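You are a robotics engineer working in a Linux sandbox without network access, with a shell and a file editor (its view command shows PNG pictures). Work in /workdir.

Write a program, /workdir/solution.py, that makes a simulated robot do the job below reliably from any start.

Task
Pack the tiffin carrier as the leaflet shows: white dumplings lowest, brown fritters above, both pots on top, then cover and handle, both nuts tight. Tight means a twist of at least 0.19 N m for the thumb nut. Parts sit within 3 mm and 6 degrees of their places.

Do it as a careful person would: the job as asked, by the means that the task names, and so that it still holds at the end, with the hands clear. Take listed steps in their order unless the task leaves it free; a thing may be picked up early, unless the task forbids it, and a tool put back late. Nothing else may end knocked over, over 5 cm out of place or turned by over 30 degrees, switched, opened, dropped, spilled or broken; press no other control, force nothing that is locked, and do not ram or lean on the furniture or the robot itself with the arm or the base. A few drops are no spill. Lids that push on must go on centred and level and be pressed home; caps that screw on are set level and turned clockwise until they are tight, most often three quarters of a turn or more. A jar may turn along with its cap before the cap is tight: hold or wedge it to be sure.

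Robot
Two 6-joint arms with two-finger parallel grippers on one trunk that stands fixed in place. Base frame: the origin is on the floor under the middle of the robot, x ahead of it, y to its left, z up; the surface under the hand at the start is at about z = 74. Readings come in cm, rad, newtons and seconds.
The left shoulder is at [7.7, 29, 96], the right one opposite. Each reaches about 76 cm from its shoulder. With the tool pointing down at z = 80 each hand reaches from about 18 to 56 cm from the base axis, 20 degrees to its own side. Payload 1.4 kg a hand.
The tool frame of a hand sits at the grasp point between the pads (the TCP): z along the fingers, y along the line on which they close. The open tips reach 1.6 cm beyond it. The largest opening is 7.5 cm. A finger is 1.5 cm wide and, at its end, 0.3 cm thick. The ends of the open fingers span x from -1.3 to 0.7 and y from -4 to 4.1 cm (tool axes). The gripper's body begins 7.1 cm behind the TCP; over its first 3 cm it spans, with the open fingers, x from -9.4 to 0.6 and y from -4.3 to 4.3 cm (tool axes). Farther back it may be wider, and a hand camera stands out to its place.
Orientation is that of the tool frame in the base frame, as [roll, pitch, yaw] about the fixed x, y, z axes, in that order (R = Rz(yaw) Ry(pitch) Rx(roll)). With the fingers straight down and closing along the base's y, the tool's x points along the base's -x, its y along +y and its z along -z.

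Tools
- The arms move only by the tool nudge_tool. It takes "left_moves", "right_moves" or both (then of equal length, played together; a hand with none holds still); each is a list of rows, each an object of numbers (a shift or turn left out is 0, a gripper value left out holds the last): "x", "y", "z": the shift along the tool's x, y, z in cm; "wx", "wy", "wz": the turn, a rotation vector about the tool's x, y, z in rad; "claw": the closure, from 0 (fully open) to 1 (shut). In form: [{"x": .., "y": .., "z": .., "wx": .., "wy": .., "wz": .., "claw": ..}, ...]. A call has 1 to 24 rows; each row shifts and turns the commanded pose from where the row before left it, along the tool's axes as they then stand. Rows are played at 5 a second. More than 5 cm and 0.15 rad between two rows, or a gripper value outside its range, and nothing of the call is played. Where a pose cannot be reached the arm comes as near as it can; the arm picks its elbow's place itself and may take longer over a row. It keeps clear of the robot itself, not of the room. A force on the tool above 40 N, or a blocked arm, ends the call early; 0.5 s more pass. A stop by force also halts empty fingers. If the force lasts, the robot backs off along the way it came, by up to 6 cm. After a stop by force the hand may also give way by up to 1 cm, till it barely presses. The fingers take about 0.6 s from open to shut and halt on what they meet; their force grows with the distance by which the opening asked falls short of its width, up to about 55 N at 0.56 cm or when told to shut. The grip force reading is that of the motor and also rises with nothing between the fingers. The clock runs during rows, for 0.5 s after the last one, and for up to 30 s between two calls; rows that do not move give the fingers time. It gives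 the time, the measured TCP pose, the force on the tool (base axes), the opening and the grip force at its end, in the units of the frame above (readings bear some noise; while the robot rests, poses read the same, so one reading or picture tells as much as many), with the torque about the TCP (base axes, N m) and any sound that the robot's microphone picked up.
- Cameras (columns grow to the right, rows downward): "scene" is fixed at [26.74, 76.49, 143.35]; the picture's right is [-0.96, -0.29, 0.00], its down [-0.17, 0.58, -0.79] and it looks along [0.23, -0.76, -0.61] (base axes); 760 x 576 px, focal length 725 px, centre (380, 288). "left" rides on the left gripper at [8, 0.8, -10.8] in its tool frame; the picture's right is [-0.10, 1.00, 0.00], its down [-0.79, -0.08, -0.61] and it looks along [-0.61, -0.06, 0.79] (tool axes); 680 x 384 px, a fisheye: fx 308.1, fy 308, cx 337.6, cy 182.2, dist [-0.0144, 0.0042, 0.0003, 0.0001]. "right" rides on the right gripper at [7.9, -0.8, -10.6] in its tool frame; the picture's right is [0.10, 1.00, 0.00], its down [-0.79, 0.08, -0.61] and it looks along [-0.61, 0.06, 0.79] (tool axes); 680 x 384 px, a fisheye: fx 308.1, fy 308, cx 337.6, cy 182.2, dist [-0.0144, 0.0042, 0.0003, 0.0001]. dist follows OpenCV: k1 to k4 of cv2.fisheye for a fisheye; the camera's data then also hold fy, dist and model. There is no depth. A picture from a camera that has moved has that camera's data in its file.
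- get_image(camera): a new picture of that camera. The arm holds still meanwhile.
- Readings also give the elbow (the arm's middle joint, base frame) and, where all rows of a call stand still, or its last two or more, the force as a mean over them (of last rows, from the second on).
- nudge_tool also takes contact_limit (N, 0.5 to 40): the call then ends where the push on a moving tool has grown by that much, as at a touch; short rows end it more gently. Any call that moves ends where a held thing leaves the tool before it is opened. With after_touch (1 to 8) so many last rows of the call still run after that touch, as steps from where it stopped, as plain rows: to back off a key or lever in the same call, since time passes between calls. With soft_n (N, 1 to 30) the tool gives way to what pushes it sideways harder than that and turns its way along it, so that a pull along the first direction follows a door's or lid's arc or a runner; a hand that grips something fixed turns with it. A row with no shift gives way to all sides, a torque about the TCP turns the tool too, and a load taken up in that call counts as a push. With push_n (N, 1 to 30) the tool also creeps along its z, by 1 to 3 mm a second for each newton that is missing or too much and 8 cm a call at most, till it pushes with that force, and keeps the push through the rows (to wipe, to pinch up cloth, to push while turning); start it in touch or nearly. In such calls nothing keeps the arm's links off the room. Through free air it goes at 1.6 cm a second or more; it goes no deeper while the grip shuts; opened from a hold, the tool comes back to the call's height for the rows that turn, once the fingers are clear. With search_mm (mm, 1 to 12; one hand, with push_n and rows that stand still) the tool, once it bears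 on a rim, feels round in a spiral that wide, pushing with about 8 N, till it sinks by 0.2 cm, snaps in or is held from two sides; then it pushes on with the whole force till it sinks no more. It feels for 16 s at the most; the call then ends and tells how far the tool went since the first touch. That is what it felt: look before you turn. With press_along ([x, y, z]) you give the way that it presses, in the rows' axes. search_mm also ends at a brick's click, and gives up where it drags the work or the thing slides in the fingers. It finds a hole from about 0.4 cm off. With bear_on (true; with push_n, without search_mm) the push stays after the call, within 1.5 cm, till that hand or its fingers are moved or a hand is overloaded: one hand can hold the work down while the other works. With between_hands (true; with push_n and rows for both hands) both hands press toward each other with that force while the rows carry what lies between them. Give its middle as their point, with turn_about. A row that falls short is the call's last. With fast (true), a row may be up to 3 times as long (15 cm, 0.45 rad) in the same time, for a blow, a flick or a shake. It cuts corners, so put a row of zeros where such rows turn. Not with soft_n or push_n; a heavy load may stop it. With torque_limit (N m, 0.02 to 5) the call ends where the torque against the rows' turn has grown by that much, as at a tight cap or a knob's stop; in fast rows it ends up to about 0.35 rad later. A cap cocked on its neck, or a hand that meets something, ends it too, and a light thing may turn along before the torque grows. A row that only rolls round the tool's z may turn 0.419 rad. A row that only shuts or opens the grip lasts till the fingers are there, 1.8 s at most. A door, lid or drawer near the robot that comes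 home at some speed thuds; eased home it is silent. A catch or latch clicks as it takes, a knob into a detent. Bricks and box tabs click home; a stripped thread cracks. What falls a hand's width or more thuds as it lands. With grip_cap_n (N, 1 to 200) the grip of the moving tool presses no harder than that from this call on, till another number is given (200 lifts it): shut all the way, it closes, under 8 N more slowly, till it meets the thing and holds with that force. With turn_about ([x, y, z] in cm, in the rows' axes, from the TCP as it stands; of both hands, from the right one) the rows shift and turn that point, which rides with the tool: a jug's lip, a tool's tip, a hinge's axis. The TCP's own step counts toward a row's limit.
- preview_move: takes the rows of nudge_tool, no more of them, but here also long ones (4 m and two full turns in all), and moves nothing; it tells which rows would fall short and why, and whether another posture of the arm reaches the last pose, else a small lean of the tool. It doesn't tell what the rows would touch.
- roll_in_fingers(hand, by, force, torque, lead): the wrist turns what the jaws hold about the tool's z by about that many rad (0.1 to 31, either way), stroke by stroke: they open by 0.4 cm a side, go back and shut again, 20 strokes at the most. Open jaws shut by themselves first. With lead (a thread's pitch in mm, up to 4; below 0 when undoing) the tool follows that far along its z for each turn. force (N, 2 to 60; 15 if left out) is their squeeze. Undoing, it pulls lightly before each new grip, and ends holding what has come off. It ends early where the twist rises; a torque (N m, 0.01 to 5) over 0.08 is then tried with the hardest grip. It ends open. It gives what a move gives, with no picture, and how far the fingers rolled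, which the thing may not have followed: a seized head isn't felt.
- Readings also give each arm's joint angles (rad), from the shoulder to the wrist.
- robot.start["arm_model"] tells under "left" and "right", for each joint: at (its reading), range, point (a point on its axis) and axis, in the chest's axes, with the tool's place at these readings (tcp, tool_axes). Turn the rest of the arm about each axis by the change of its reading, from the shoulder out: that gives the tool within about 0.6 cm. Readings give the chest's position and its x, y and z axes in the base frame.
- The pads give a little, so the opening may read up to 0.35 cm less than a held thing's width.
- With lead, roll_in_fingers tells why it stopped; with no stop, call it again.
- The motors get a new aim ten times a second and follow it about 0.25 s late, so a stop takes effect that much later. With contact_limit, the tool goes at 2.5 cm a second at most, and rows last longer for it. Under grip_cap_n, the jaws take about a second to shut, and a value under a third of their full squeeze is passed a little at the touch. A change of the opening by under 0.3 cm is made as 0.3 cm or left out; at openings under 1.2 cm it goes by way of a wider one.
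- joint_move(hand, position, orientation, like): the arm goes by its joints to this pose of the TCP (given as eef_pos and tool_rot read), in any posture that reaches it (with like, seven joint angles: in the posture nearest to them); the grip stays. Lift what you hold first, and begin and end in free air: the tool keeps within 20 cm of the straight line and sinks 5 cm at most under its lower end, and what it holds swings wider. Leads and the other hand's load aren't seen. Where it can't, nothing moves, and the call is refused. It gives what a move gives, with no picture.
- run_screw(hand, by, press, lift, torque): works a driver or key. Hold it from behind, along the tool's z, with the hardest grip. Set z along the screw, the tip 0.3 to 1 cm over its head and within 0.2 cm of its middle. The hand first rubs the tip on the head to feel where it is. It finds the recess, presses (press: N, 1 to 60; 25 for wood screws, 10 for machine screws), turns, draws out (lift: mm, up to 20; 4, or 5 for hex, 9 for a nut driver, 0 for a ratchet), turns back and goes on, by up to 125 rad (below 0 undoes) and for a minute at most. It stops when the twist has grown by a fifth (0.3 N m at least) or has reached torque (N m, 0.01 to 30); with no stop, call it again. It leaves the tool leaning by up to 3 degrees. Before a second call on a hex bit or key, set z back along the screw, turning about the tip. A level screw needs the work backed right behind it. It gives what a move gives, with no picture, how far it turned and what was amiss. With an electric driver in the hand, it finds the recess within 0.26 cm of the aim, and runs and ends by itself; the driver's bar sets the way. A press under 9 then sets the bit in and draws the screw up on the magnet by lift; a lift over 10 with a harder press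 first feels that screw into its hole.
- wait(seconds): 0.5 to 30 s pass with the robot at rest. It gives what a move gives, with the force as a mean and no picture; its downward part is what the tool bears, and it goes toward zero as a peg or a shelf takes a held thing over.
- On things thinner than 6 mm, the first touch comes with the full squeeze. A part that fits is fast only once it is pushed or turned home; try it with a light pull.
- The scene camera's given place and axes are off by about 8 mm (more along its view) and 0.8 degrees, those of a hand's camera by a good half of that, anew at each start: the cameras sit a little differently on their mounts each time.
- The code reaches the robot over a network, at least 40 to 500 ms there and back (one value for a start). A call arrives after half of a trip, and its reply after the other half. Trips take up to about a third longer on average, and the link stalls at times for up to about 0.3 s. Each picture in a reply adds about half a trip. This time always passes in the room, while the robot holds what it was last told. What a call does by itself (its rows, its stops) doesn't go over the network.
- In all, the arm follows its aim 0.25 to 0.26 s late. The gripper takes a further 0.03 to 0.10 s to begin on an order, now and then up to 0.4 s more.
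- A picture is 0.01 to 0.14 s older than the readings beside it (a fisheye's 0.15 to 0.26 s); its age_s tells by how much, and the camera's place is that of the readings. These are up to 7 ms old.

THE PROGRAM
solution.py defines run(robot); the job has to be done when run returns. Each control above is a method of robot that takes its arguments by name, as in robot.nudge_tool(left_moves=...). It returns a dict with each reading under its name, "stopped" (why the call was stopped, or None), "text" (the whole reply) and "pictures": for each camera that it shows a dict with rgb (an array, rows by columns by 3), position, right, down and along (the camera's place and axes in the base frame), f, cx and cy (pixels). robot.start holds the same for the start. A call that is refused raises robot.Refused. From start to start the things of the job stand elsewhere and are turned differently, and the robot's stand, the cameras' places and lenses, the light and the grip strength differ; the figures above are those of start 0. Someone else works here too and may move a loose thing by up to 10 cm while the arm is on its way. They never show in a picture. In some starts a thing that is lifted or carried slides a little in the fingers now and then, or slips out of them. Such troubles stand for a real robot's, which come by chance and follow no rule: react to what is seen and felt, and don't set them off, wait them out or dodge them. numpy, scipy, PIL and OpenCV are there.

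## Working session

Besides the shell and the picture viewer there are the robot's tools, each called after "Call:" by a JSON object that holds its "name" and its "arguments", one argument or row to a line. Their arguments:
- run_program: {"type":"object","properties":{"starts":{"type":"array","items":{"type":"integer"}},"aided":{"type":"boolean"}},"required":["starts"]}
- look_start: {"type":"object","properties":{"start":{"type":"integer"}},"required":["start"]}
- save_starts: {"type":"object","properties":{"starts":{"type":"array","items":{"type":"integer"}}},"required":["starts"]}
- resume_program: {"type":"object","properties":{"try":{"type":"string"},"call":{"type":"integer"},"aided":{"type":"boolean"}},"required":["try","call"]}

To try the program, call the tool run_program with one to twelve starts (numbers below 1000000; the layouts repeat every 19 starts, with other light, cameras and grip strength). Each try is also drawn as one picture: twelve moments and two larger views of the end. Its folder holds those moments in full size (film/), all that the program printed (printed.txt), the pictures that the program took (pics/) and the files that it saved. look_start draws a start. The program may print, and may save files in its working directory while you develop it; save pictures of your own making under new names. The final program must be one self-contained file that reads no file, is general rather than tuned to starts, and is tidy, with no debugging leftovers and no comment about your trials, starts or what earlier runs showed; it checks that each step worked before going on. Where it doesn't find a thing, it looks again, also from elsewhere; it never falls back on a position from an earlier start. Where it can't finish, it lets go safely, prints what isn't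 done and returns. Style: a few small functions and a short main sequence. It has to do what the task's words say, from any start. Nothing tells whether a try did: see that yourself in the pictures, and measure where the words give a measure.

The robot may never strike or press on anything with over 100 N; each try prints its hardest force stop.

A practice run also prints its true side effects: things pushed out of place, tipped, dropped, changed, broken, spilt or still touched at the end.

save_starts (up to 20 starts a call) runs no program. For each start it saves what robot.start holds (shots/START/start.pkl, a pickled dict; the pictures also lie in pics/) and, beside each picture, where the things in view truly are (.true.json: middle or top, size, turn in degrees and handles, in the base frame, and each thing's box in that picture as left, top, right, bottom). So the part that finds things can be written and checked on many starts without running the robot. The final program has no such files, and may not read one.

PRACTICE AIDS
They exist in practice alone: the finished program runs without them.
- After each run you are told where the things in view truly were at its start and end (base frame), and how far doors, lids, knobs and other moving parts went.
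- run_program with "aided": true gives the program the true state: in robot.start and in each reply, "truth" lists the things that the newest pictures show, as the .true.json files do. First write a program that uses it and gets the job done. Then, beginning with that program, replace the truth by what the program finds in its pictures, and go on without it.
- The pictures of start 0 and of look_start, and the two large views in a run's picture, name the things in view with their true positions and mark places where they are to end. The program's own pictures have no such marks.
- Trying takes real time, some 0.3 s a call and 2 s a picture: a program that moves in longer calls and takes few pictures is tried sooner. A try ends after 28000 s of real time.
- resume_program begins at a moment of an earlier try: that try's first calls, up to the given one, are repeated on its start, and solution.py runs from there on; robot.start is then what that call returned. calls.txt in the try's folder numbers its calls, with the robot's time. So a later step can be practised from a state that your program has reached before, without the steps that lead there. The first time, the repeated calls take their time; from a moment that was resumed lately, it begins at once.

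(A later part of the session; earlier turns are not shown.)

```bash
cd /workdir && ls -la . src tmp runs && wc -l src/* && cat src/a_geometry.py src/b_edges.py
```

```text
.:
total 80
drwxr-xr-x  9 agent agent  4096 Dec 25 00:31 .
drwxr-xr-x 22 root  root   4096 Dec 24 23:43 ..
drwxr-xr-x  2 agent agent  4096 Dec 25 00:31 old
drwxr-xr-x  2 agent agent  4096 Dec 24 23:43 pics
drwxr-xr-x 14 agent agent  4096 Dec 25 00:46 runs
drwxr-xr-x 21 agent agent  4096 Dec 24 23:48 shots
-rw-r--r--  1 agent agent 45050 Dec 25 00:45 solution.py
drwxr-xr-x  2 agent agent  4096 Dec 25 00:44 src
drwxr-xr-x  3 agent agent  4096 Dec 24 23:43 start0
drwxr-xr-x  2 agent agent  4096 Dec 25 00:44 tmp

runs:
total 56
drwxr-xr-x 14 agent agent 4096 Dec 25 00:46 .
drwxr-xr-x  9 agent agent 4096 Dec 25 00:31 ..
drwxr-xr-x  4 agent agent 4096 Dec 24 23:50 002_start0
drwxr-xr-x  4 agent agent 4096 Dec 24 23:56 003_start0
drwxr-xr-x  4 agent agent 4096 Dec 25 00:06 004_start0
drwxr-xr-x  4 agent agent 4096 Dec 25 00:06 004_start3
drwxr-xr-x  4 agent agent 4096 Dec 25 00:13 005_start0
drwxr-xr-x  4 agent agent 4096 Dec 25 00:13 005_start1
drwxr-xr-x  4 agent agent 4096 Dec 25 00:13 005_start3
drwxr-xr-x  4 agent agent 4096 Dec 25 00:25 006_start0
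drwxr-xr-x  4 agent agent 4096 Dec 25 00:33 007_start0
drwxr-xr-x  4 agent agent 4096 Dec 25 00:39 008_start0
drwxr-xr-x  4 agent agent 4096 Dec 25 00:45 009_start0
drwxr-xr-x  4 agent agent 4096 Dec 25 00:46 010_start0

src:
total 64
drwxr-xr-x 2 agent agent 4096 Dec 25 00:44 .
drwxr-xr-x 9 agent agent 4096 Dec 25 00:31 ..
-rw-r--r-- 1 agent agent 8639 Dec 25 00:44 a_geometry.py
-rw-r--r-- 1 agent agent 7391 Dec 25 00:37 b_edges.py
-rw-r--r-- 1 agent agent 6002 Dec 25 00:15 c_calib.py
-rw-r--r-- 1 agent agent 4124 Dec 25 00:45 d_arm.py
-rw-r--r-- 1 agent agent 7321 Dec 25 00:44 e_plan.py
-rw-r--r-- 1 agent agent 7147 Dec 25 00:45 g_act.py
-rw-r--r-- 1 agent agent 3466 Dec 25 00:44 z_exp.py

tmp:
total 115928
drwxr-xr-x 2 agent agent      4096 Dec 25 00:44 .
drwxr-xr-x 9 agent agent      4096 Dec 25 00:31 ..
-rw-r--r-- 1 agent agent      3435 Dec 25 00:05 ba.py
-rw-r--r-- 1 agent agent      3601 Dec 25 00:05 ba2.py
-rw-r--r-- 1 agent agent      2516 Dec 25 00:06 ba3.py
-rw-r--r-- 1 agent agent 100735227 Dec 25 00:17 cal0.pkl
-rw-r--r-- 1 agent agent      3029 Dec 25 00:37 dev.py
-rw-r--r-- 1 agent agent       639 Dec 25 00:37 err0.pkl
-rw-r--r-- 1 agent agent   1478375 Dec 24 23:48 leaf.png
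-rw-r--r-- 1 agent agent      3526 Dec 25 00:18 meas.py
-rw-r--r-- 1 agent agent       194 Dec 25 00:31 mk.py
-rw-r--r-- 1 agent agent   1296215 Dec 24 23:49 nuts.png
-rw-r--r-- 1 agent agent   2560478 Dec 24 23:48 sc0.png
-rw-r--r-- 1 agent agent   2634661 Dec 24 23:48 sc1.png
-rw-r--r-- 1 agent agent   2617111 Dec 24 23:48 sc2.png
-rw-r--r-- 1 agent agent   2812483 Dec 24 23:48 sc3.png
-rw-r--r-- 1 agent agent   2052533 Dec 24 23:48 sc4.png
-rw-r--r-- 1 agent agent   2361200 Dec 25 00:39 sheet.png
-rw-r--r-- 1 agent agent       518 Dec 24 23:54 sheet.py
-rw-r--r-- 1 agent agent       616 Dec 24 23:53 t1.py
-rw-r--r-- 1 agent agent      2674 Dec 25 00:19 t10.py
-rw-r--r-- 1 agent agent       507 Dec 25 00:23 t11.py
-rw-r--r-- 1 agent agent       309 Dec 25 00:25 t12.py
-rw-r--r-- 1 agent agent       672 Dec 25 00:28 t13.py
-rw-r--r-- 1 agent agent      1078 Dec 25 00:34 t14.py
-rw-r--r-- 1 agent agent       531 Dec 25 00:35 t15.py
-rw-r--r-- 1 agent agent      2133 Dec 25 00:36 t16.py
-rw-r--r-- 1 agent agent       553 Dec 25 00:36 t17.py
-rw-r--r-- 1 agent agent      1374 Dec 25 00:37 t18.py
-rw-r--r-- 1 agent agent      1708 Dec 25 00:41 t19.py
-rw-r--r-- 1 agent agent       728 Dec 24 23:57 t2.py
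-rw-r--r-- 1 agent agent      1235 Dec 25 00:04 t3.py
-rw-r--r-- 1 agent agent       620 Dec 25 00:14 t4.py
-rw-r--r-- 1 agent agent      1307 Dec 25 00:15 t5.py
-rw-r--r-- 1 agent agent      1631 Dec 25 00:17 t6.py
-rw-r--r-- 1 agent agent       539 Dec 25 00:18 t7.py
-rw-r--r-- 1 agent agent      1782 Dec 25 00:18 t8.py
-rw-r--r-- 1 agent agent      1418 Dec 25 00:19 t9.py
-rw-r--r-- 1 agent agent      2499 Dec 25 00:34 tune.py
-rw-r--r-- 1 agent agent       220 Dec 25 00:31 vs.py
-rw-r--r-- 1 agent agent      1238 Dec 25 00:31 x5.py
-rw-r--r-- 1 agent agent      1669 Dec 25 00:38 x6.py
-rw-r--r-- 1 agent agent       960 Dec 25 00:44 x7.py
  231 src/a_geometry.py
  159 src/b_edges.py
  106 src/c_calib.py
  102 src/d_arm.py
  152 src/e_plan.py
  175 src/g_act.py
   61 src/z_exp.py
  986 total
"""Packs the three-tier tiffin carrier. Lengths are in cm, in the robot's base frame."""
import cv2
import numpy as np
from scipy.spatial import cKDTree
from scipy.spatial.transform import Rotation

UP = np.array([0.0, 0.0, 1.0])
ROD = 8.4       # from the carrier's middle to each rod


# ---------------------------------------------------------------- geometry

def rot(v):
    return cv2.Rodrigues(np.asarray(v, float))[0]


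def rotvec(R):
    return Rotation.from_matrix(R).as_rotvec()


def norm(v):
    return np.linalg.norm(v, axis=-1)


def unit(v):
    return np.asarray(v, float) / (norm(v)[..., None] + 1e-12)


def pose(p=(0, 0, 0), R=np.eye(3)):
    T = np.eye(4)
    T[:3, :3], T[:3, 3] = R, p
    return T


def inv(T):
    return pose(-T[:3, :3].T @ T[:3, 3], T[:3, :3].T)


def apply(T, p):
    return np.asarray(p, float) @ T[:3, :3].T + T[:3, 3]


def step(x):
    """The pose that a shift and a rotation vector stand for."""
    return pose(x[:3], rot(x[3:]))


def twist(T):
    return np.r_[T[:3, 3], rotvec(T[:3, :3])]


def moved(T, shift):
    return pose(shift) @ T


def squared_up(M):
    u, _, vt = np.linalg.svd(M)
    return u @ vt


def yawed(degrees):
    return rot(UP * np.radians(degrees))


def toward(degrees):
    return yawed(degrees)[:, 0]


def bearing(v):
    return np.degrees(np.arctan2(v[1], v[0]))


def wrap(degrees, period=360):
    return (degrees + period / 2) % period - period / 2


def tilt(T):
    return np.degrees(np.arccos(np.clip(T[2, 2], -1, 1)))


def aim(heading, lean, roll=0.0):
    """Tool axes: the fingers lean from straight down toward a heading and are then rolled."""
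    return yawed(heading) @ rot([0, -np.radians(lean), 0]) @ np.diag([-1.0, 1, -1]) @ yawed(roll)


class Chain:
    """An arm's kinematics, with the errors that lie between its motors and its hand."""

    JOINTS = [0, 1, 3, 4, 5, 6]
    FLEX = np.radians([0.04, 0.04, 0.04, 0.4, 0.4, 0.4])    # per N m
    PLAY = np.radians(0.1)
    TIP = np.array([0.03, 0.05, -0.2])                      # the pads' middle in the tool frame

    def __init__(self, start, side):
        model = start["arm_model"][side]
        chest = pose(start["chest position"], squared_up(np.array(start["chest axes"]).T))
        self.at = np.array(model["at"])[self.JOINTS]
        self.limits = np.array(model["range"])[self.JOINTS]
        self.points = apply(chest, np.array(model["point"])[self.JOINTS])
        self.axes = unit(np.array(model["axis"])[self.JOINTS] @ chest[:3, :3].T)
        self.home = chest @ pose(model["tcp"], squared_up(np.array(model["tool_axes"]).T))
        self.base = self.points[0]
        self.camera = inv(read_pose(start, side)) @ camera_pose(start["pictures"][side])
        self.errors = np.zeros(15)      # joint offsets, shift of the base, camera mount
        self.level = np.eye(4)          # sets the arm's own frame upright on the table

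    def links(self, q):
        """The tool's pose, and a point on each joint's axis and its direction."""
        R, t, points, axes = np.eye(3), np.zeros(3), [], []
        for p, a, angle in zip(self.points, self.axes, q - self.at):
            points.append(R @ p + t)
            axes.append(R @ a)
            R = R @ rot(a * angle)
            t = points[-1] - R @ p
        return pose(t, R) @ self.home, np.array(points), np.array(axes)

    def fk(self, q):
        return self.links(q)[0]

    def ik(self, T, q=None):
        """The motor angles at which the tool reads T, or None."""
        if q is None:
            swing = np.radians(bearing(T[:3, 3] - self.base)) * self.axes[0][2]
            q = np.array([swing, 0.7, 1.2, 0.5, 1.57, 0.0])
        weight = np.array([1, 1, 1, 20, 20, 20.0])
        for _ in range(30):
            now, points, axes = self.links(q)
            miss = weight * np.r_[T[:3, 3] - now[:3, 3], rotvec(T[:3, :3] @ now[:3, :3].T)]
            if np.abs(miss).max() < 0.003:
                return q
            J = np.c_[np.cross(axes, now[:3, 3] - points), axes].T * weight[:, None]
            change = np.linalg.solve(J.T @ J + 0.05 * np.eye(6), J.T @ miss)
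            q = np.clip(q + change / max(1, np.abs(change).max() / 0.5), *self.limits.T)
        return None

    def sag(self, q):
        """How far the arm's weight bends each joint."""
        T, points, axes = self.links(q)
        masses = [(1.2, points[1:3].mean(0), 1), (1.0, points[2:4].mean(0), 2), (0.5, points[4], 3),
                  (0.9, apply(T, [-4, 0, -12]), 5)]
        torque = sum(-0.0981 * m * np.cross(p - points, UP) * (np.arange(6) <= last)[:, None]
                     for m, p, last in masses)
        torque = (torque * axes).sum(1)
        return self.FLEX * torque + self.PLAY * np.tanh(torque / 0.02)

    def flange(self, bent):
        return self.level @ moved(self.fk(bent + self.errors[:6]), self.errors[6:9])

    def hand(self, bent):
        """The true pose of the grasp point at these link angles."""
        return self.flange(bent) @ pose(Chain.TIP)

    def eye(self, bent):
        """The true pose of the hand's camera, and how it follows the joints and the errors."""
        T, points, axes = self.links(bent + self.errors[:6])
        T = T @ self.camera @ step(self.errors[9:])
        R = T[:3, :3]
        joints = np.c_[np.cross(axes, T[:3, 3] - points) @ R, axes @ R].T
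        return self.level @ moved(T, self.errors[6:9]), np.c_[joints, np.r_[R.T, np.zeros((3, 3))], np.eye(6)]

    def motors(self, T, near=None):
        """The motor angles that bring the true grasp point to T, or None."""
        q = self.ik(moved(inv(self.level) @ T @ pose(-Chain.TIP), -self.errors[6:9]),
                    None if near is None else near + self.errors[:6])
        if q is None:
            return None
        q = q - self.errors[:6]
        q = q - self.sag(q)
        return q if np.all((q > self.limits[:, 0]) & (q < self.limits[:, 1])) else None


def read_pose(reply, side):
    return pose(reply[side + "_eef_pos"], Rotation.from_euler("xyz", reply[side + "_tool_rot"]).as_matrix())


def camera_pose(picture):
    return pose(picture["position"], squared_up(np.array([picture[k] for k in ("right", "down", "along")]).T))


class View:
    """A picture of a hand's fisheye camera, and where it was taken from."""

    def __init__(self, picture, chain, bent, opening):
        self.rgb, self.chain, self.bent, self.opening = picture["rgb"], chain, bent, opening
        self.f, self.centre, self.k = picture["f"], np.array([picture["cx"], picture["cy"]]), picture["dist"]
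        self.slack = np.zeros(6)
        self.update()
        self.mask = self.clear()
        lab = cv2.cvtColor(cv2.GaussianBlur(self.rgb.astype(np.float32) / 255, (0, 0), 0.6), cv2.COLOR_RGB2Lab)
        self.tones = np.dstack([lab[..., 0], 1.5 * cv2.GaussianBlur(lab[..., 1:], (0, 0), 0.6)])

    def update(self):
        self.T, self.jacobian = self.chain.eye(self.bent + self.slack)
        self.hand = self.chain.hand(self.bent + self.slack)

    def bend(self, angle):
        k, s = self.k, angle * angle
        return angle * (1 + s * (k[0] + s * (k[1] + s * (k[2] + s * k[3]))))

    def lens(self, p):
        r = np.hypot(p[..., 0], p[..., 1]) + 1e-9
        return self.centre + p[..., :2] * (self.f * self.bend(np.arctan2(r, p[..., 2])) / r)[..., None]

    def pixel(self, p):
        return self.lens(apply(inv(self.T), p))

    def ray(self, pixel):
        d = (np.asarray(pixel, float) - self.centre) / self.f
        r = norm(d) + 1e-9
        angle = r
        for _ in range(4):
            angle = angle + r - self.bend(angle)
        d = np.concatenate([d * (np.sin(angle) / r)[..., None], np.cos(angle)[..., None]], -1)
        return d @ self.T[:3, :3].T

    def on_level(self, pixel, z):
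        d = self.ray(pixel)
        return self.T[:3, 3] + d * ((z - self.T[2, 3]) / d[..., 2])[..., None]

    def clear(self):
        """Mask of the pixels that show the room, not the hand."""
        mask = np.zeros(self.rgb.shape[:2], np.uint8)
        cv2.circle(mask, tuple(self.centre.round().astype(int)), int(1.07 * self.f), 1, -1)
        y = self.opening / 2
        solids = [[(0.7, s * (y - 0.1), 1.7), (0.7, s * (y + 0.4), 1.7), (-0.6, s * (y - 0.1), 1.7),
                   (0.7, s * (y + 2.3), -3.6), (0.7, s * (y + 2.3), -8), (-8, s * (y - 0.1), -8)] for s in (1, -1)]
        solids.append([(x, y, z) for x in (0.7, -2) for y in (-4.6, 0, 4.6) for z in (-4.8, -12)])
        for solid in solids:
            corners = self.pixel(apply(self.hand, solid))
            cv2.fillConvexPoly(mask, cv2.convexHull(corners.round().astype(np.int32)), 0)
        return mask


# ---------------------------------------------------------------- outlines of the things
# An outline has one row a point: place, tangent, and the sign of its edge (0: either way).

def ring(r, z, at=(0, 0), n=48, arc=(0, 360), sign=0):
    a = np.radians(arc[0] + (np.arange(n) + 0.5) / n * (arc[1] - arc[0]))
    out = np.c_[np.cos(a), np.sin(a), 0 * a]
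    return np.c_[[*at, z] + r * out, np.cross(UP, out), np.full(n, sign)]


def stroke(a, b, n=4, sign=0):
    a, b = np.array(a, float), np.array(b, float)
    return np.c_[a + (np.arange(n)[:, None] + 0.5) / n * (b - a), np.tile(unit(b - a), (n, 1)), np.full(n, sign)]


def facing(outline, eye, slope=0.0):
    """The part of a level outline whose outer side, rising inward by a slope, is turned to the eye."""
    normal = np.cross(outline[:, 3:6], UP) + slope * UP
    return outline[(normal * unit(eye - outline[:, :3])).sum(1) > 0.05]


def flanks(a, b, r, eye, n=4, sign=0):
    """The two edges of a round bar."""
    lines = np.r_[stroke(a, b, n, sign), stroke(b, a, n, sign)]
    sight = np.cross(lines[:, 3:6], eye - lines[:, :3])
    slant = np.minimum(r / norm(sight), 1)[:, None]
    lines[:, :3] += r * (np.sqrt(1 - slant ** 2) * unit(sight) + slant * unit(np.cross(sight, lines[:, 3:6])))
    return lines


def both(outline):
    """An outline, and the same turned half round."""
    return np.r_[outline, outline * [-1, -1, 1, -1, -1, 1, 1]]


def past(outline, eye, r, low, high):
    """The part of an outline that a tube round the z axis does not hide."""
    p, d = outline[:, :3], eye - outline[:, :3]
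    a, b, c = (d[:, :2] ** 2).sum(1), (p[:, :2] * d[:, :2]).sum(1), (p[:, :2] ** 2).sum(1) - r * r
    root = np.sqrt(np.maximum(b * b - a * c, 0))
    t = np.array([-b - root, -b + root]) / a
    z = p[:, 2] + t * d[:, 2]
    return outline[~((root > 0) & (t > 0) & (t < 1) & (z > low) & (z < high)).any(0)]


def lugs(z, half=1.12, end=9.53, corner=1.0):
    x = end - corner
    return both(np.r_[stroke([7.2, -half, z], [x, -half, z]), stroke([x, half, z], [7.2, half, z]),
                      ring(corner, z, (x, corner - half), 4, (-90, 0)), ring(corner, z, (x, half - corner), 4, (0, 90)),
                      stroke([end, -0.4, z], [end, 0.4, z], 2)])


def eyelets(top, low, eye):
    return np.r_[lugs(top), facing(lugs(low), eye), both(ring(0.35, top, (ROD, 0), 12))]


def clipped(outline):
    """A disc's edge without the stretches where its lugs join it."""
    return outline[abs(outline[:, 1]) > 1.5]


def tier_outline(eye):
    return np.r_[ring(6.76, 4.55, n=72), facing(ring(7.08, 4.36, n=72), eye, 1), facing(ring(7, 0.05, n=72), eye),
                 flanks([0, 0, 0.4], [0, 0, 4.2], 6.99, eye, 6), past(eyelets(3.72, 3.33, eye), eye, 7.05, 0, 4.55)]


def rods_outline(eye, low=1.0):
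    return np.concatenate([flanks([x, 0, low], [x, 0, 16.7], 0.27, eye, int(34 - 2 * low)) for x in (ROD, -ROD)])


def carrier_outline(eye):
    return np.r_[clipped(ring(7.06, 0.6, n=72)), lugs(0.6, 1.27, 9.52, 0.8), rods_outline(eye)]


def cover_outline(eye):
    return np.r_[clipped(ring(7.03, 0.45, n=72)), eyelets(0.4, 0, eye), ring(1.06, 2.3, n=16),
                 facing(ring(1.06, 1.25, n=16), eye), flanks([0, 0, 1.4], [0, 0, 2.2], 1.06, eye, 2)]


def handle_outline(eye):
    foot = np.r_[stroke([3.6, -1.6, 0.28], [6.7, -1.6, 0.28]), stroke([6.7, 1.6, 0.28], [3.6, 1.6, 0.28]),
                 stroke([3.6, 1.6, 0.28], [3.6, -1.6, 0.28])]
    return np.r_[eyelets(0.3, 0, eye), both(foot), flanks([-2.6, 0, 4.7], [2.6, 0, 4.7], 0.74, eye, 10),
                 flanks([4.4, 0, 0.6], [4.4, 0, 2.8], 0.37, eye), flanks([-4.4, 0, 0.6], [-4.4, 0, 2.8], 0.37, eye)]


def drum(r, low, high, eye, n=32):
    ends = [ring(r, z, n=n) if open_to_view else facing(ring(r, z, n=n), eye)
            for z, open_to_view in ((high, eye[2] > high), (low, eye[2] < low))]
    return np.concatenate(ends + [flanks([0, 0, low], [0, 0, high], r, eye, 2)])


def pot_outline(eye):
    return np.r_[drum(2.44, 2.7, 3.57, eye), facing(ring(2.35, 0.1, n=16), eye), flanks([0, 0, 0.2], [0, 0, 2.4], 2.35, eye)]


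def nut_outline(eye):
    return np.r_[drum(1.28, 0.6, 1.6, eye, 24), ring(0.27, 1.6, n=8)]


def ball_outline(eye):
    sight = eye - [0, 0, 1.65]
    slant = 1.72 / norm(sight)
    R = Rotation.align_vectors([sight], [UP])[0].as_matrix()
    o = ring(1.72 * np.sqrt(1 - slant ** 2), 1.72 * slant, n=40)
    return np.c_[o[:, :3] @ R.T + [0, 0, 1.65], o[:, 3:6] @ R.T, o[:, 6]]


# ---------------------------------------------------------------- fitting outlines to edges

def sample(image, pixel):
    flat = pixel.reshape(-1, pixel.shape[-2], 2).astype(np.float32)
    return cv2.remap(image, flat, None, cv2.INTER_LINEAR).reshape(pixel.shape[:-1] + image.shape[2:])


def edges(view, points, tangents, signs, reach):
    """For points of an outline: pixel, normal, offset of the best edge along it, and its strength.

    A sign of +1 asks for an edge that is brighter on the outline's left side, seen from the camera."""
    at = view.pixel(points)
    along = unit(view.pixel(points + 0.01 * tangents) - at)
    normal = np.c_[along[:, 1], -along[:, 0]]
    steps = np.arange(-reach - 1, reach + 1.01, 0.5)
    line = at[:, None] + steps[:, None] * normal[:, None]
    profile = sum(sample(view.tones, line + k * along[:, None]) for k in (-1, 0, 1)) / 3
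    slope = profile[:, 2:] - profile[:, :-2]
    power = np.where(signs[:, None] == 0, norm(slope), np.maximum(0, slope[..., 0] * signs[:, None]))
    middle, offsets = power[:, 1:-1], steps[2:-2]
    peaks = (middle >= power[:, :-2]) & (middle >= power[:, 2:])
    best = (peaks * np.sqrt(middle) * np.exp(-(offsets / reach) ** 2)).argmax(1)
    a, b, c = (power[np.arange(len(at)), best + k] for k in (0, 1, 2))
    offset = offsets[best] + 0.5 * np.clip((a - c) / (2 * (a - 2 * b + c) - 1e-6), -0.5, 0.5)
    return at, normal, offset, b * peaks[np.arange(len(at)), best]


def trace(shape, T, view, reach):
    """Offsets of the edges near an outline at T, their strengths, and how they follow the pose."""
    o = shape(apply(inv(T), view.T[:3, 3]))
    points = apply(T, o[:, :3])
    at, normal, offset, strength = edges(view, points, o[:, 3:6] @ T[:3, :3].T, o[:, 6], reach)
    slope = np.stack([((view.pixel(points + 1e-3 * e) - at) * normal).sum(1) / 1e-3 for e in T[:3, :3].T], 1)
    shown = sample(view.mask, at[None])[0] == 1
    return offset[shown], strength[shown], np.c_[slope, np.cross(o[:, :3], slope)][shown]


def fit(shape, T, views, spread, reaches=(8, 5, 3, 2, 2)):
    """The pose that lays an outline on the views' edges, and the share of it that finds one.

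    The spread tells how far it may lie from T: along its axes in cm, then about them in degrees."""
    prior, first = np.r_[spread[:3], np.radians(spread[3:])] ** -2.0, T
    for reach in reaches:
        offset, strength, J = map(np.concatenate, zip(*(trace(shape, T, view, reach) for view in views)))
        x, away = np.zeros(6), twist(inv(first) @ T)
        for _ in range(6):
            weight = np.clip(strength / 4 - 0.3, 0, 1) / (1 + ((offset - J @ x) / (0.3 * reach)) ** 2) * 4 / reach ** 2
            x = np.linalg.solve(J.T @ (J * weight[:, None]) + np.diag(prior), J.T @ (weight * offset) - prior * away)
        T = T @ step(x)
    return T, ((abs(offset - J @ x) < 1) & (strength > 2.5)).sum() / max(len(offset), 20)
```

```bash
cd /workdir && cat src/c_calib.py src/d_arm.py
```

```text
# ---------------------------------------------------------------- calibration on the leaflet

class Landmarks:
    """Points of the leaflet's print. They tell where a hand's camera truly is."""

    SLACK = np.radians([0.06, 0.04, 0.04, 0.08, 0.12, 0.12])
    ERRORS = np.r_[np.radians([0.3, 0.5, 0.7, 3, 2, 3]), [1.2] * 3, [0.8] * 3, np.radians([0.6] * 3)]
    CELL = 0.12

    def __init__(self, foot):
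        slope = np.array([0.5, 0, 0.866])
        self.sheet = pose(foot + [0, 34, 0] - 3 * slope, np.c_[[0, -1, 0], slope, np.cross([0, -1, 0], slope)])
        self.sift = cv2.SIFT_create(contrastThreshold=0.02)
        self.flat, self.looks, self.points = np.zeros((0, 2)), np.zeros((0, 128), np.float32), np.zeros((0, 3))
        self.seen = []      # view, indices of points, pixels

    def features(self, view):
        """Places on the sheet, pixels and descriptors, from the picture as seen square on."""
        u, v = np.meshgrid(np.arange(0, 68, self.CELL), np.arange(0, 38, self.CELL))
        pixel = view.pixel(apply(self.sheet, np.stack([u, v, 0 * u], -1))).astype(np.float32)
        image = cv2.remap(cv2.cvtColor(view.rgb, cv2.COLOR_RGB2GRAY), pixel, None, cv2.INTER_CUBIC)
        clear = cv2.remap(view.clear(), pixel, None, cv2.INTER_NEAREST)
        keys = list({k.pt: k for k in self.sift.detect(image, cv2.erode(clear, np.ones((7, 7))))
                     if k.size < 14}.values())
        for k in keys:
            k.angle = 0
        keys, looks = self.sift.compute(image, keys)
        flat = (np.array([k.pt for k in keys]).reshape(-1, 2) - 0.25) * self.CELL
        return flat, view.pixel(apply(self.sheet, np.c_[flat, 0 * flat[:, 0]])), looks

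    def distances(self, looks):
        squares = (looks ** 2).sum(1)[:, None] + (self.looks ** 2).sum(1) - 2 * looks @ self.looks.T
        return np.sqrt(np.maximum(squares, 0))

    def link(self, view, flat, pixel, looks):
        """Ties a view's features to those of the views before it."""
        new = np.ones(len(flat), bool)
        if self.seen:
            far = self.distances(looks)
            best = far.argmin(1)
            rival = np.where(norm(self.flat[best][:, None] - self.flat) < 0.4, 1e4, far).min(1)
            good = np.flatnonzero((far.min(1) < np.minimum(230, 0.8 * rival))
                                  & (far.argmin(0)[best] == np.arange(len(flat))))
            H, kept = cv2.findHomography(flat[good], self.flat[best[good]], cv2.RANSAC, 0.25) \
                if len(good) >= 12 else (None, None)
            if H is None or kept.sum() < 12:
                return
            good = good[kept.ravel() > 0]
            self.seen.append((view, best[good], pixel[good]))
            flat, new[good] = cv2.perspectiveTransform(flat[None], H)[0], False
        if len(self.flat) < 2500:
            self.seen.append((view, len(self.flat) + np.arange(new.sum()), pixel[new]))
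            self.flat, self.looks = np.r_[self.flat, flat[new]], np.r_[self.looks, looks[new]]

    def learn(self, views):
        found = [(v, *self.features(v)) for v in views]
        for view, flat, pixel, looks in sorted(found, key=lambda f: -len(f[1])):
            if len(flat) >= 20:
                self.link(view, flat, pixel, looks)
        keep = np.bincount(np.concatenate([i for _, i, _ in self.seen])) >= 3
        self.seen = [(v, (np.cumsum(keep) - 1)[i[keep[i]]], p[keep[i]]) for v, i, p in self.seen]
        self.looks, self.flat = self.looks[keep], self.flat[keep]
        self.points = apply(self.sheet, np.c_[self.flat, 0 * self.flat[:, 0]])

    @staticmethod
    def misses(view, points, pixel, reach):
        """Weighted pixel errors, and how they follow the camera's pose and the points."""
        local = apply(inv(view.T), points)
        at = view.lens(local)
        D = np.stack([(view.lens(local + 1e-4 * e) - at) / 1e-4 for e in np.eye(3)], -1)
        weight = 1 / np.sqrt(1 + (norm(pixel - at) / reach) ** 2)[:, None] / 0.5
        D = D * weight[..., None]
        return (pixel - at) * weight, np.concatenate([-D, np.cross(D, local[:, None])], -1), D @ view.T[:3, :3].T

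    def adjust(self, views, reaches):
        """Bundle adjustment of the arms' errors, each view's slack and the points."""
        chains = list({id(v.chain): v.chain for v in views}.values())
        first = 15 * len(chains)
        prior = np.r_[np.tile(self.ERRORS, len(chains)), np.tile(self.SLACK, len(views))] ** -2.0
        for reach in reaches:
            x = np.concatenate([c.errors for c in chains] + [v.slack for v in views])
            A, a = np.diag(prior), -prior * x
            B = np.zeros((len(x), len(self.points), 3))
            C, c = np.tile(np.eye(3) * 1e-2, (len(self.points), 1, 1)), np.zeros((len(self.points), 3))
            for view, i, pixel in self.seen:
                miss, by_pose, by_point = self.misses(view, self.points[i], pixel, reach)
                J = by_pose @ np.c_[view.jacobian, view.jacobian[:, :6]]
                own = np.r_[15 * chains.index(view.chain) + np.arange(15),
                            first + 6 * views.index(view) + np.arange(6)]
                A[np.ix_(own, own)] += np.einsum("nij,nik->jk", J, J)
                a[own] += np.einsum("nij,ni->j", J, miss)
                B[np.ix_(own, i)] += np.einsum("nij,nik->jnk", J, by_point)
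                C[i] += np.einsum("nij,nik->njk", by_point, by_point)
                c[i] += np.einsum("nij,ni->nj", by_point, miss)
            C = np.linalg.inv(C)
            BC = np.einsum("apk,pkl->apl", B, C).reshape(len(x), -1)
            change = np.linalg.solve(A - BC @ B.reshape(len(x), -1).T, a - BC @ c.ravel())
            self.points += np.einsum("pkl,pl->pk", C, c - np.einsum("apk,a->pk", B, change))
            x += change
            for k, chain in enumerate(chains):
                chain.errors = x[15 * k:15 * k + 15]
            for k, view in enumerate(views):
                view.slack = x[first + 6 * k:first + 6 * k + 6]
                view.update()


# ---------------------------------------------------------------- moving an arm

class Trouble(Exception):
    """A step did not work; it may be tried again."""


def between(A, B, share):
    D = twist(inv(A) @ B)
    return A @ step(D * share)


class Arm:
    """An arm that is moved by the true pose of its grasp point."""

    def __init__(self, robot, side):
        self.robot, self.side, self.chain = robot, side, Chain(robot.start, side)
        self.swing = self.chain.at[0]
        self.take(robot.start)

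    def take(self, reply):
        self.read = read_pose(reply, self.side)
        angles = np.array(reply[self.side + "_joint angles"])[Chain.JOINTS]
        q = self.chain.ik(self.read, angles)
        self.q = angles if q is None else q
        self.swing = np.clip(self.swing, self.q[0] - Chain.PLAY, self.q[0] + Chain.PLAY)
        self.width, self.stopped = reply[self.side + "_gripper_width"], reply.get("stopped")
        self.reply = reply

    @property
    def bent(self):
        return np.r_[self.swing, (self.q + self.chain.sag(self.q))[1:]]

    @property
    def T(self):
        return self.chain.hand(self.bent)

    def heading(self, p):
        return bearing(p - self.chain.base)

    def at(self, p, lean, turn=0, roll=0):
        return pose(p, aim(self.heading(p) + turn, lean, roll))

    def motors(self, T, near=None):
        q = self.chain.motors(T, near)
        if q is None:
            raise Trouble(f"the {self.side} arm does not reach {T[:3, 3].round(1)}")
        return q

    def send(self, rows, **options):
        for k in range(0, len(rows), 24):
            self.take(self.robot.nudge_tool(**{self.side + "_moves": rows[k:k + 24]}, **options))
            if self.stopped or "out of reach" in self.reply["text"]:
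                raise Trouble(self.stopped or f"the {self.side} arm fell short")

    def play(self, poses, **options):
        """Moves through poses as the motors read them, from where the tool now is."""
        self.send([dict(zip(("x", "y", "z", "wx", "wy", "wz"), twist(inv(A) @ B).tolist()))
                   for A, B in zip([self.read] + poses, poses)], **options)

    def sweep(self, stops, pace):
        """Poses on the way through motor angles, eased in and out."""
        stops = np.array([self.q] + stops)
        ends = [self.chain.fk(q) for q in stops]
        way = np.cumsum([0] + [norm(twist(inv(A) @ B) * [1, 1, 1, 25, 25, 25]) + 1e-6 for A, B in zip(ends, ends[1:])])
        for n in range(int(way[-1] / pace) + 1, 999):
            shares = np.linspace(0, 1, n + 1)
            shares = way[-1] * (0.5 * shares + 0.25 * (1 - np.cos(np.pi * shares)))
            poses = [self.chain.fk(q) for q in np.array([np.interp(shares, way, q) for q in stops.T]).T]
            steps = np.array([twist(inv(A) @ B) for A, B in zip(poses, poses[1:])])
            if norm(steps[:, :3]).max() < pace and norm(steps[:, 3:]).max() < 0.14:
                return poses[1:]

    def go(self, *stops, pace=4.5):
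        self.play(self.sweep([self.motors(T) for T in stops], pace))

    def line(self, T, pace=1.5, **options):
        """Moves straight to T."""
        now = self.T
        goal = self.chain.fk(self.motors(T, self.q)) @ inv(self.chain.fk(self.motors(now, self.q))) @ self.read
        way = twist(inv(self.read) @ goal)
        n = int(max(norm(way[:3]) / pace, norm(way[3:]) / 0.1)) + 1
        self.play([between(self.read, goal, k / n) for k in range(1, n + 1)], **options)

    def settle(self, T, within=0.08, tries=5):
        """Works off what friction leaves between the hand and T."""
        for _ in range(tries):
            miss = twist(inv(self.T) @ T)
            if max(norm(miss[:3]), 10 * norm(miss[3:])) < within:
                break
            self.line(T)

    def open(self, width):
        self.send([{"claw": float(np.clip(1 - width / 7.5, 0, 1))}])

    def shut(self, force):
        self.send([{"claw": 1.0}], grip_cap_n=force)

    def look(self):
        picture = self.robot.get_image(camera=self.side)["pictures"][self.side]
        return View(picture, self.chain, self.bent, self.width)
```

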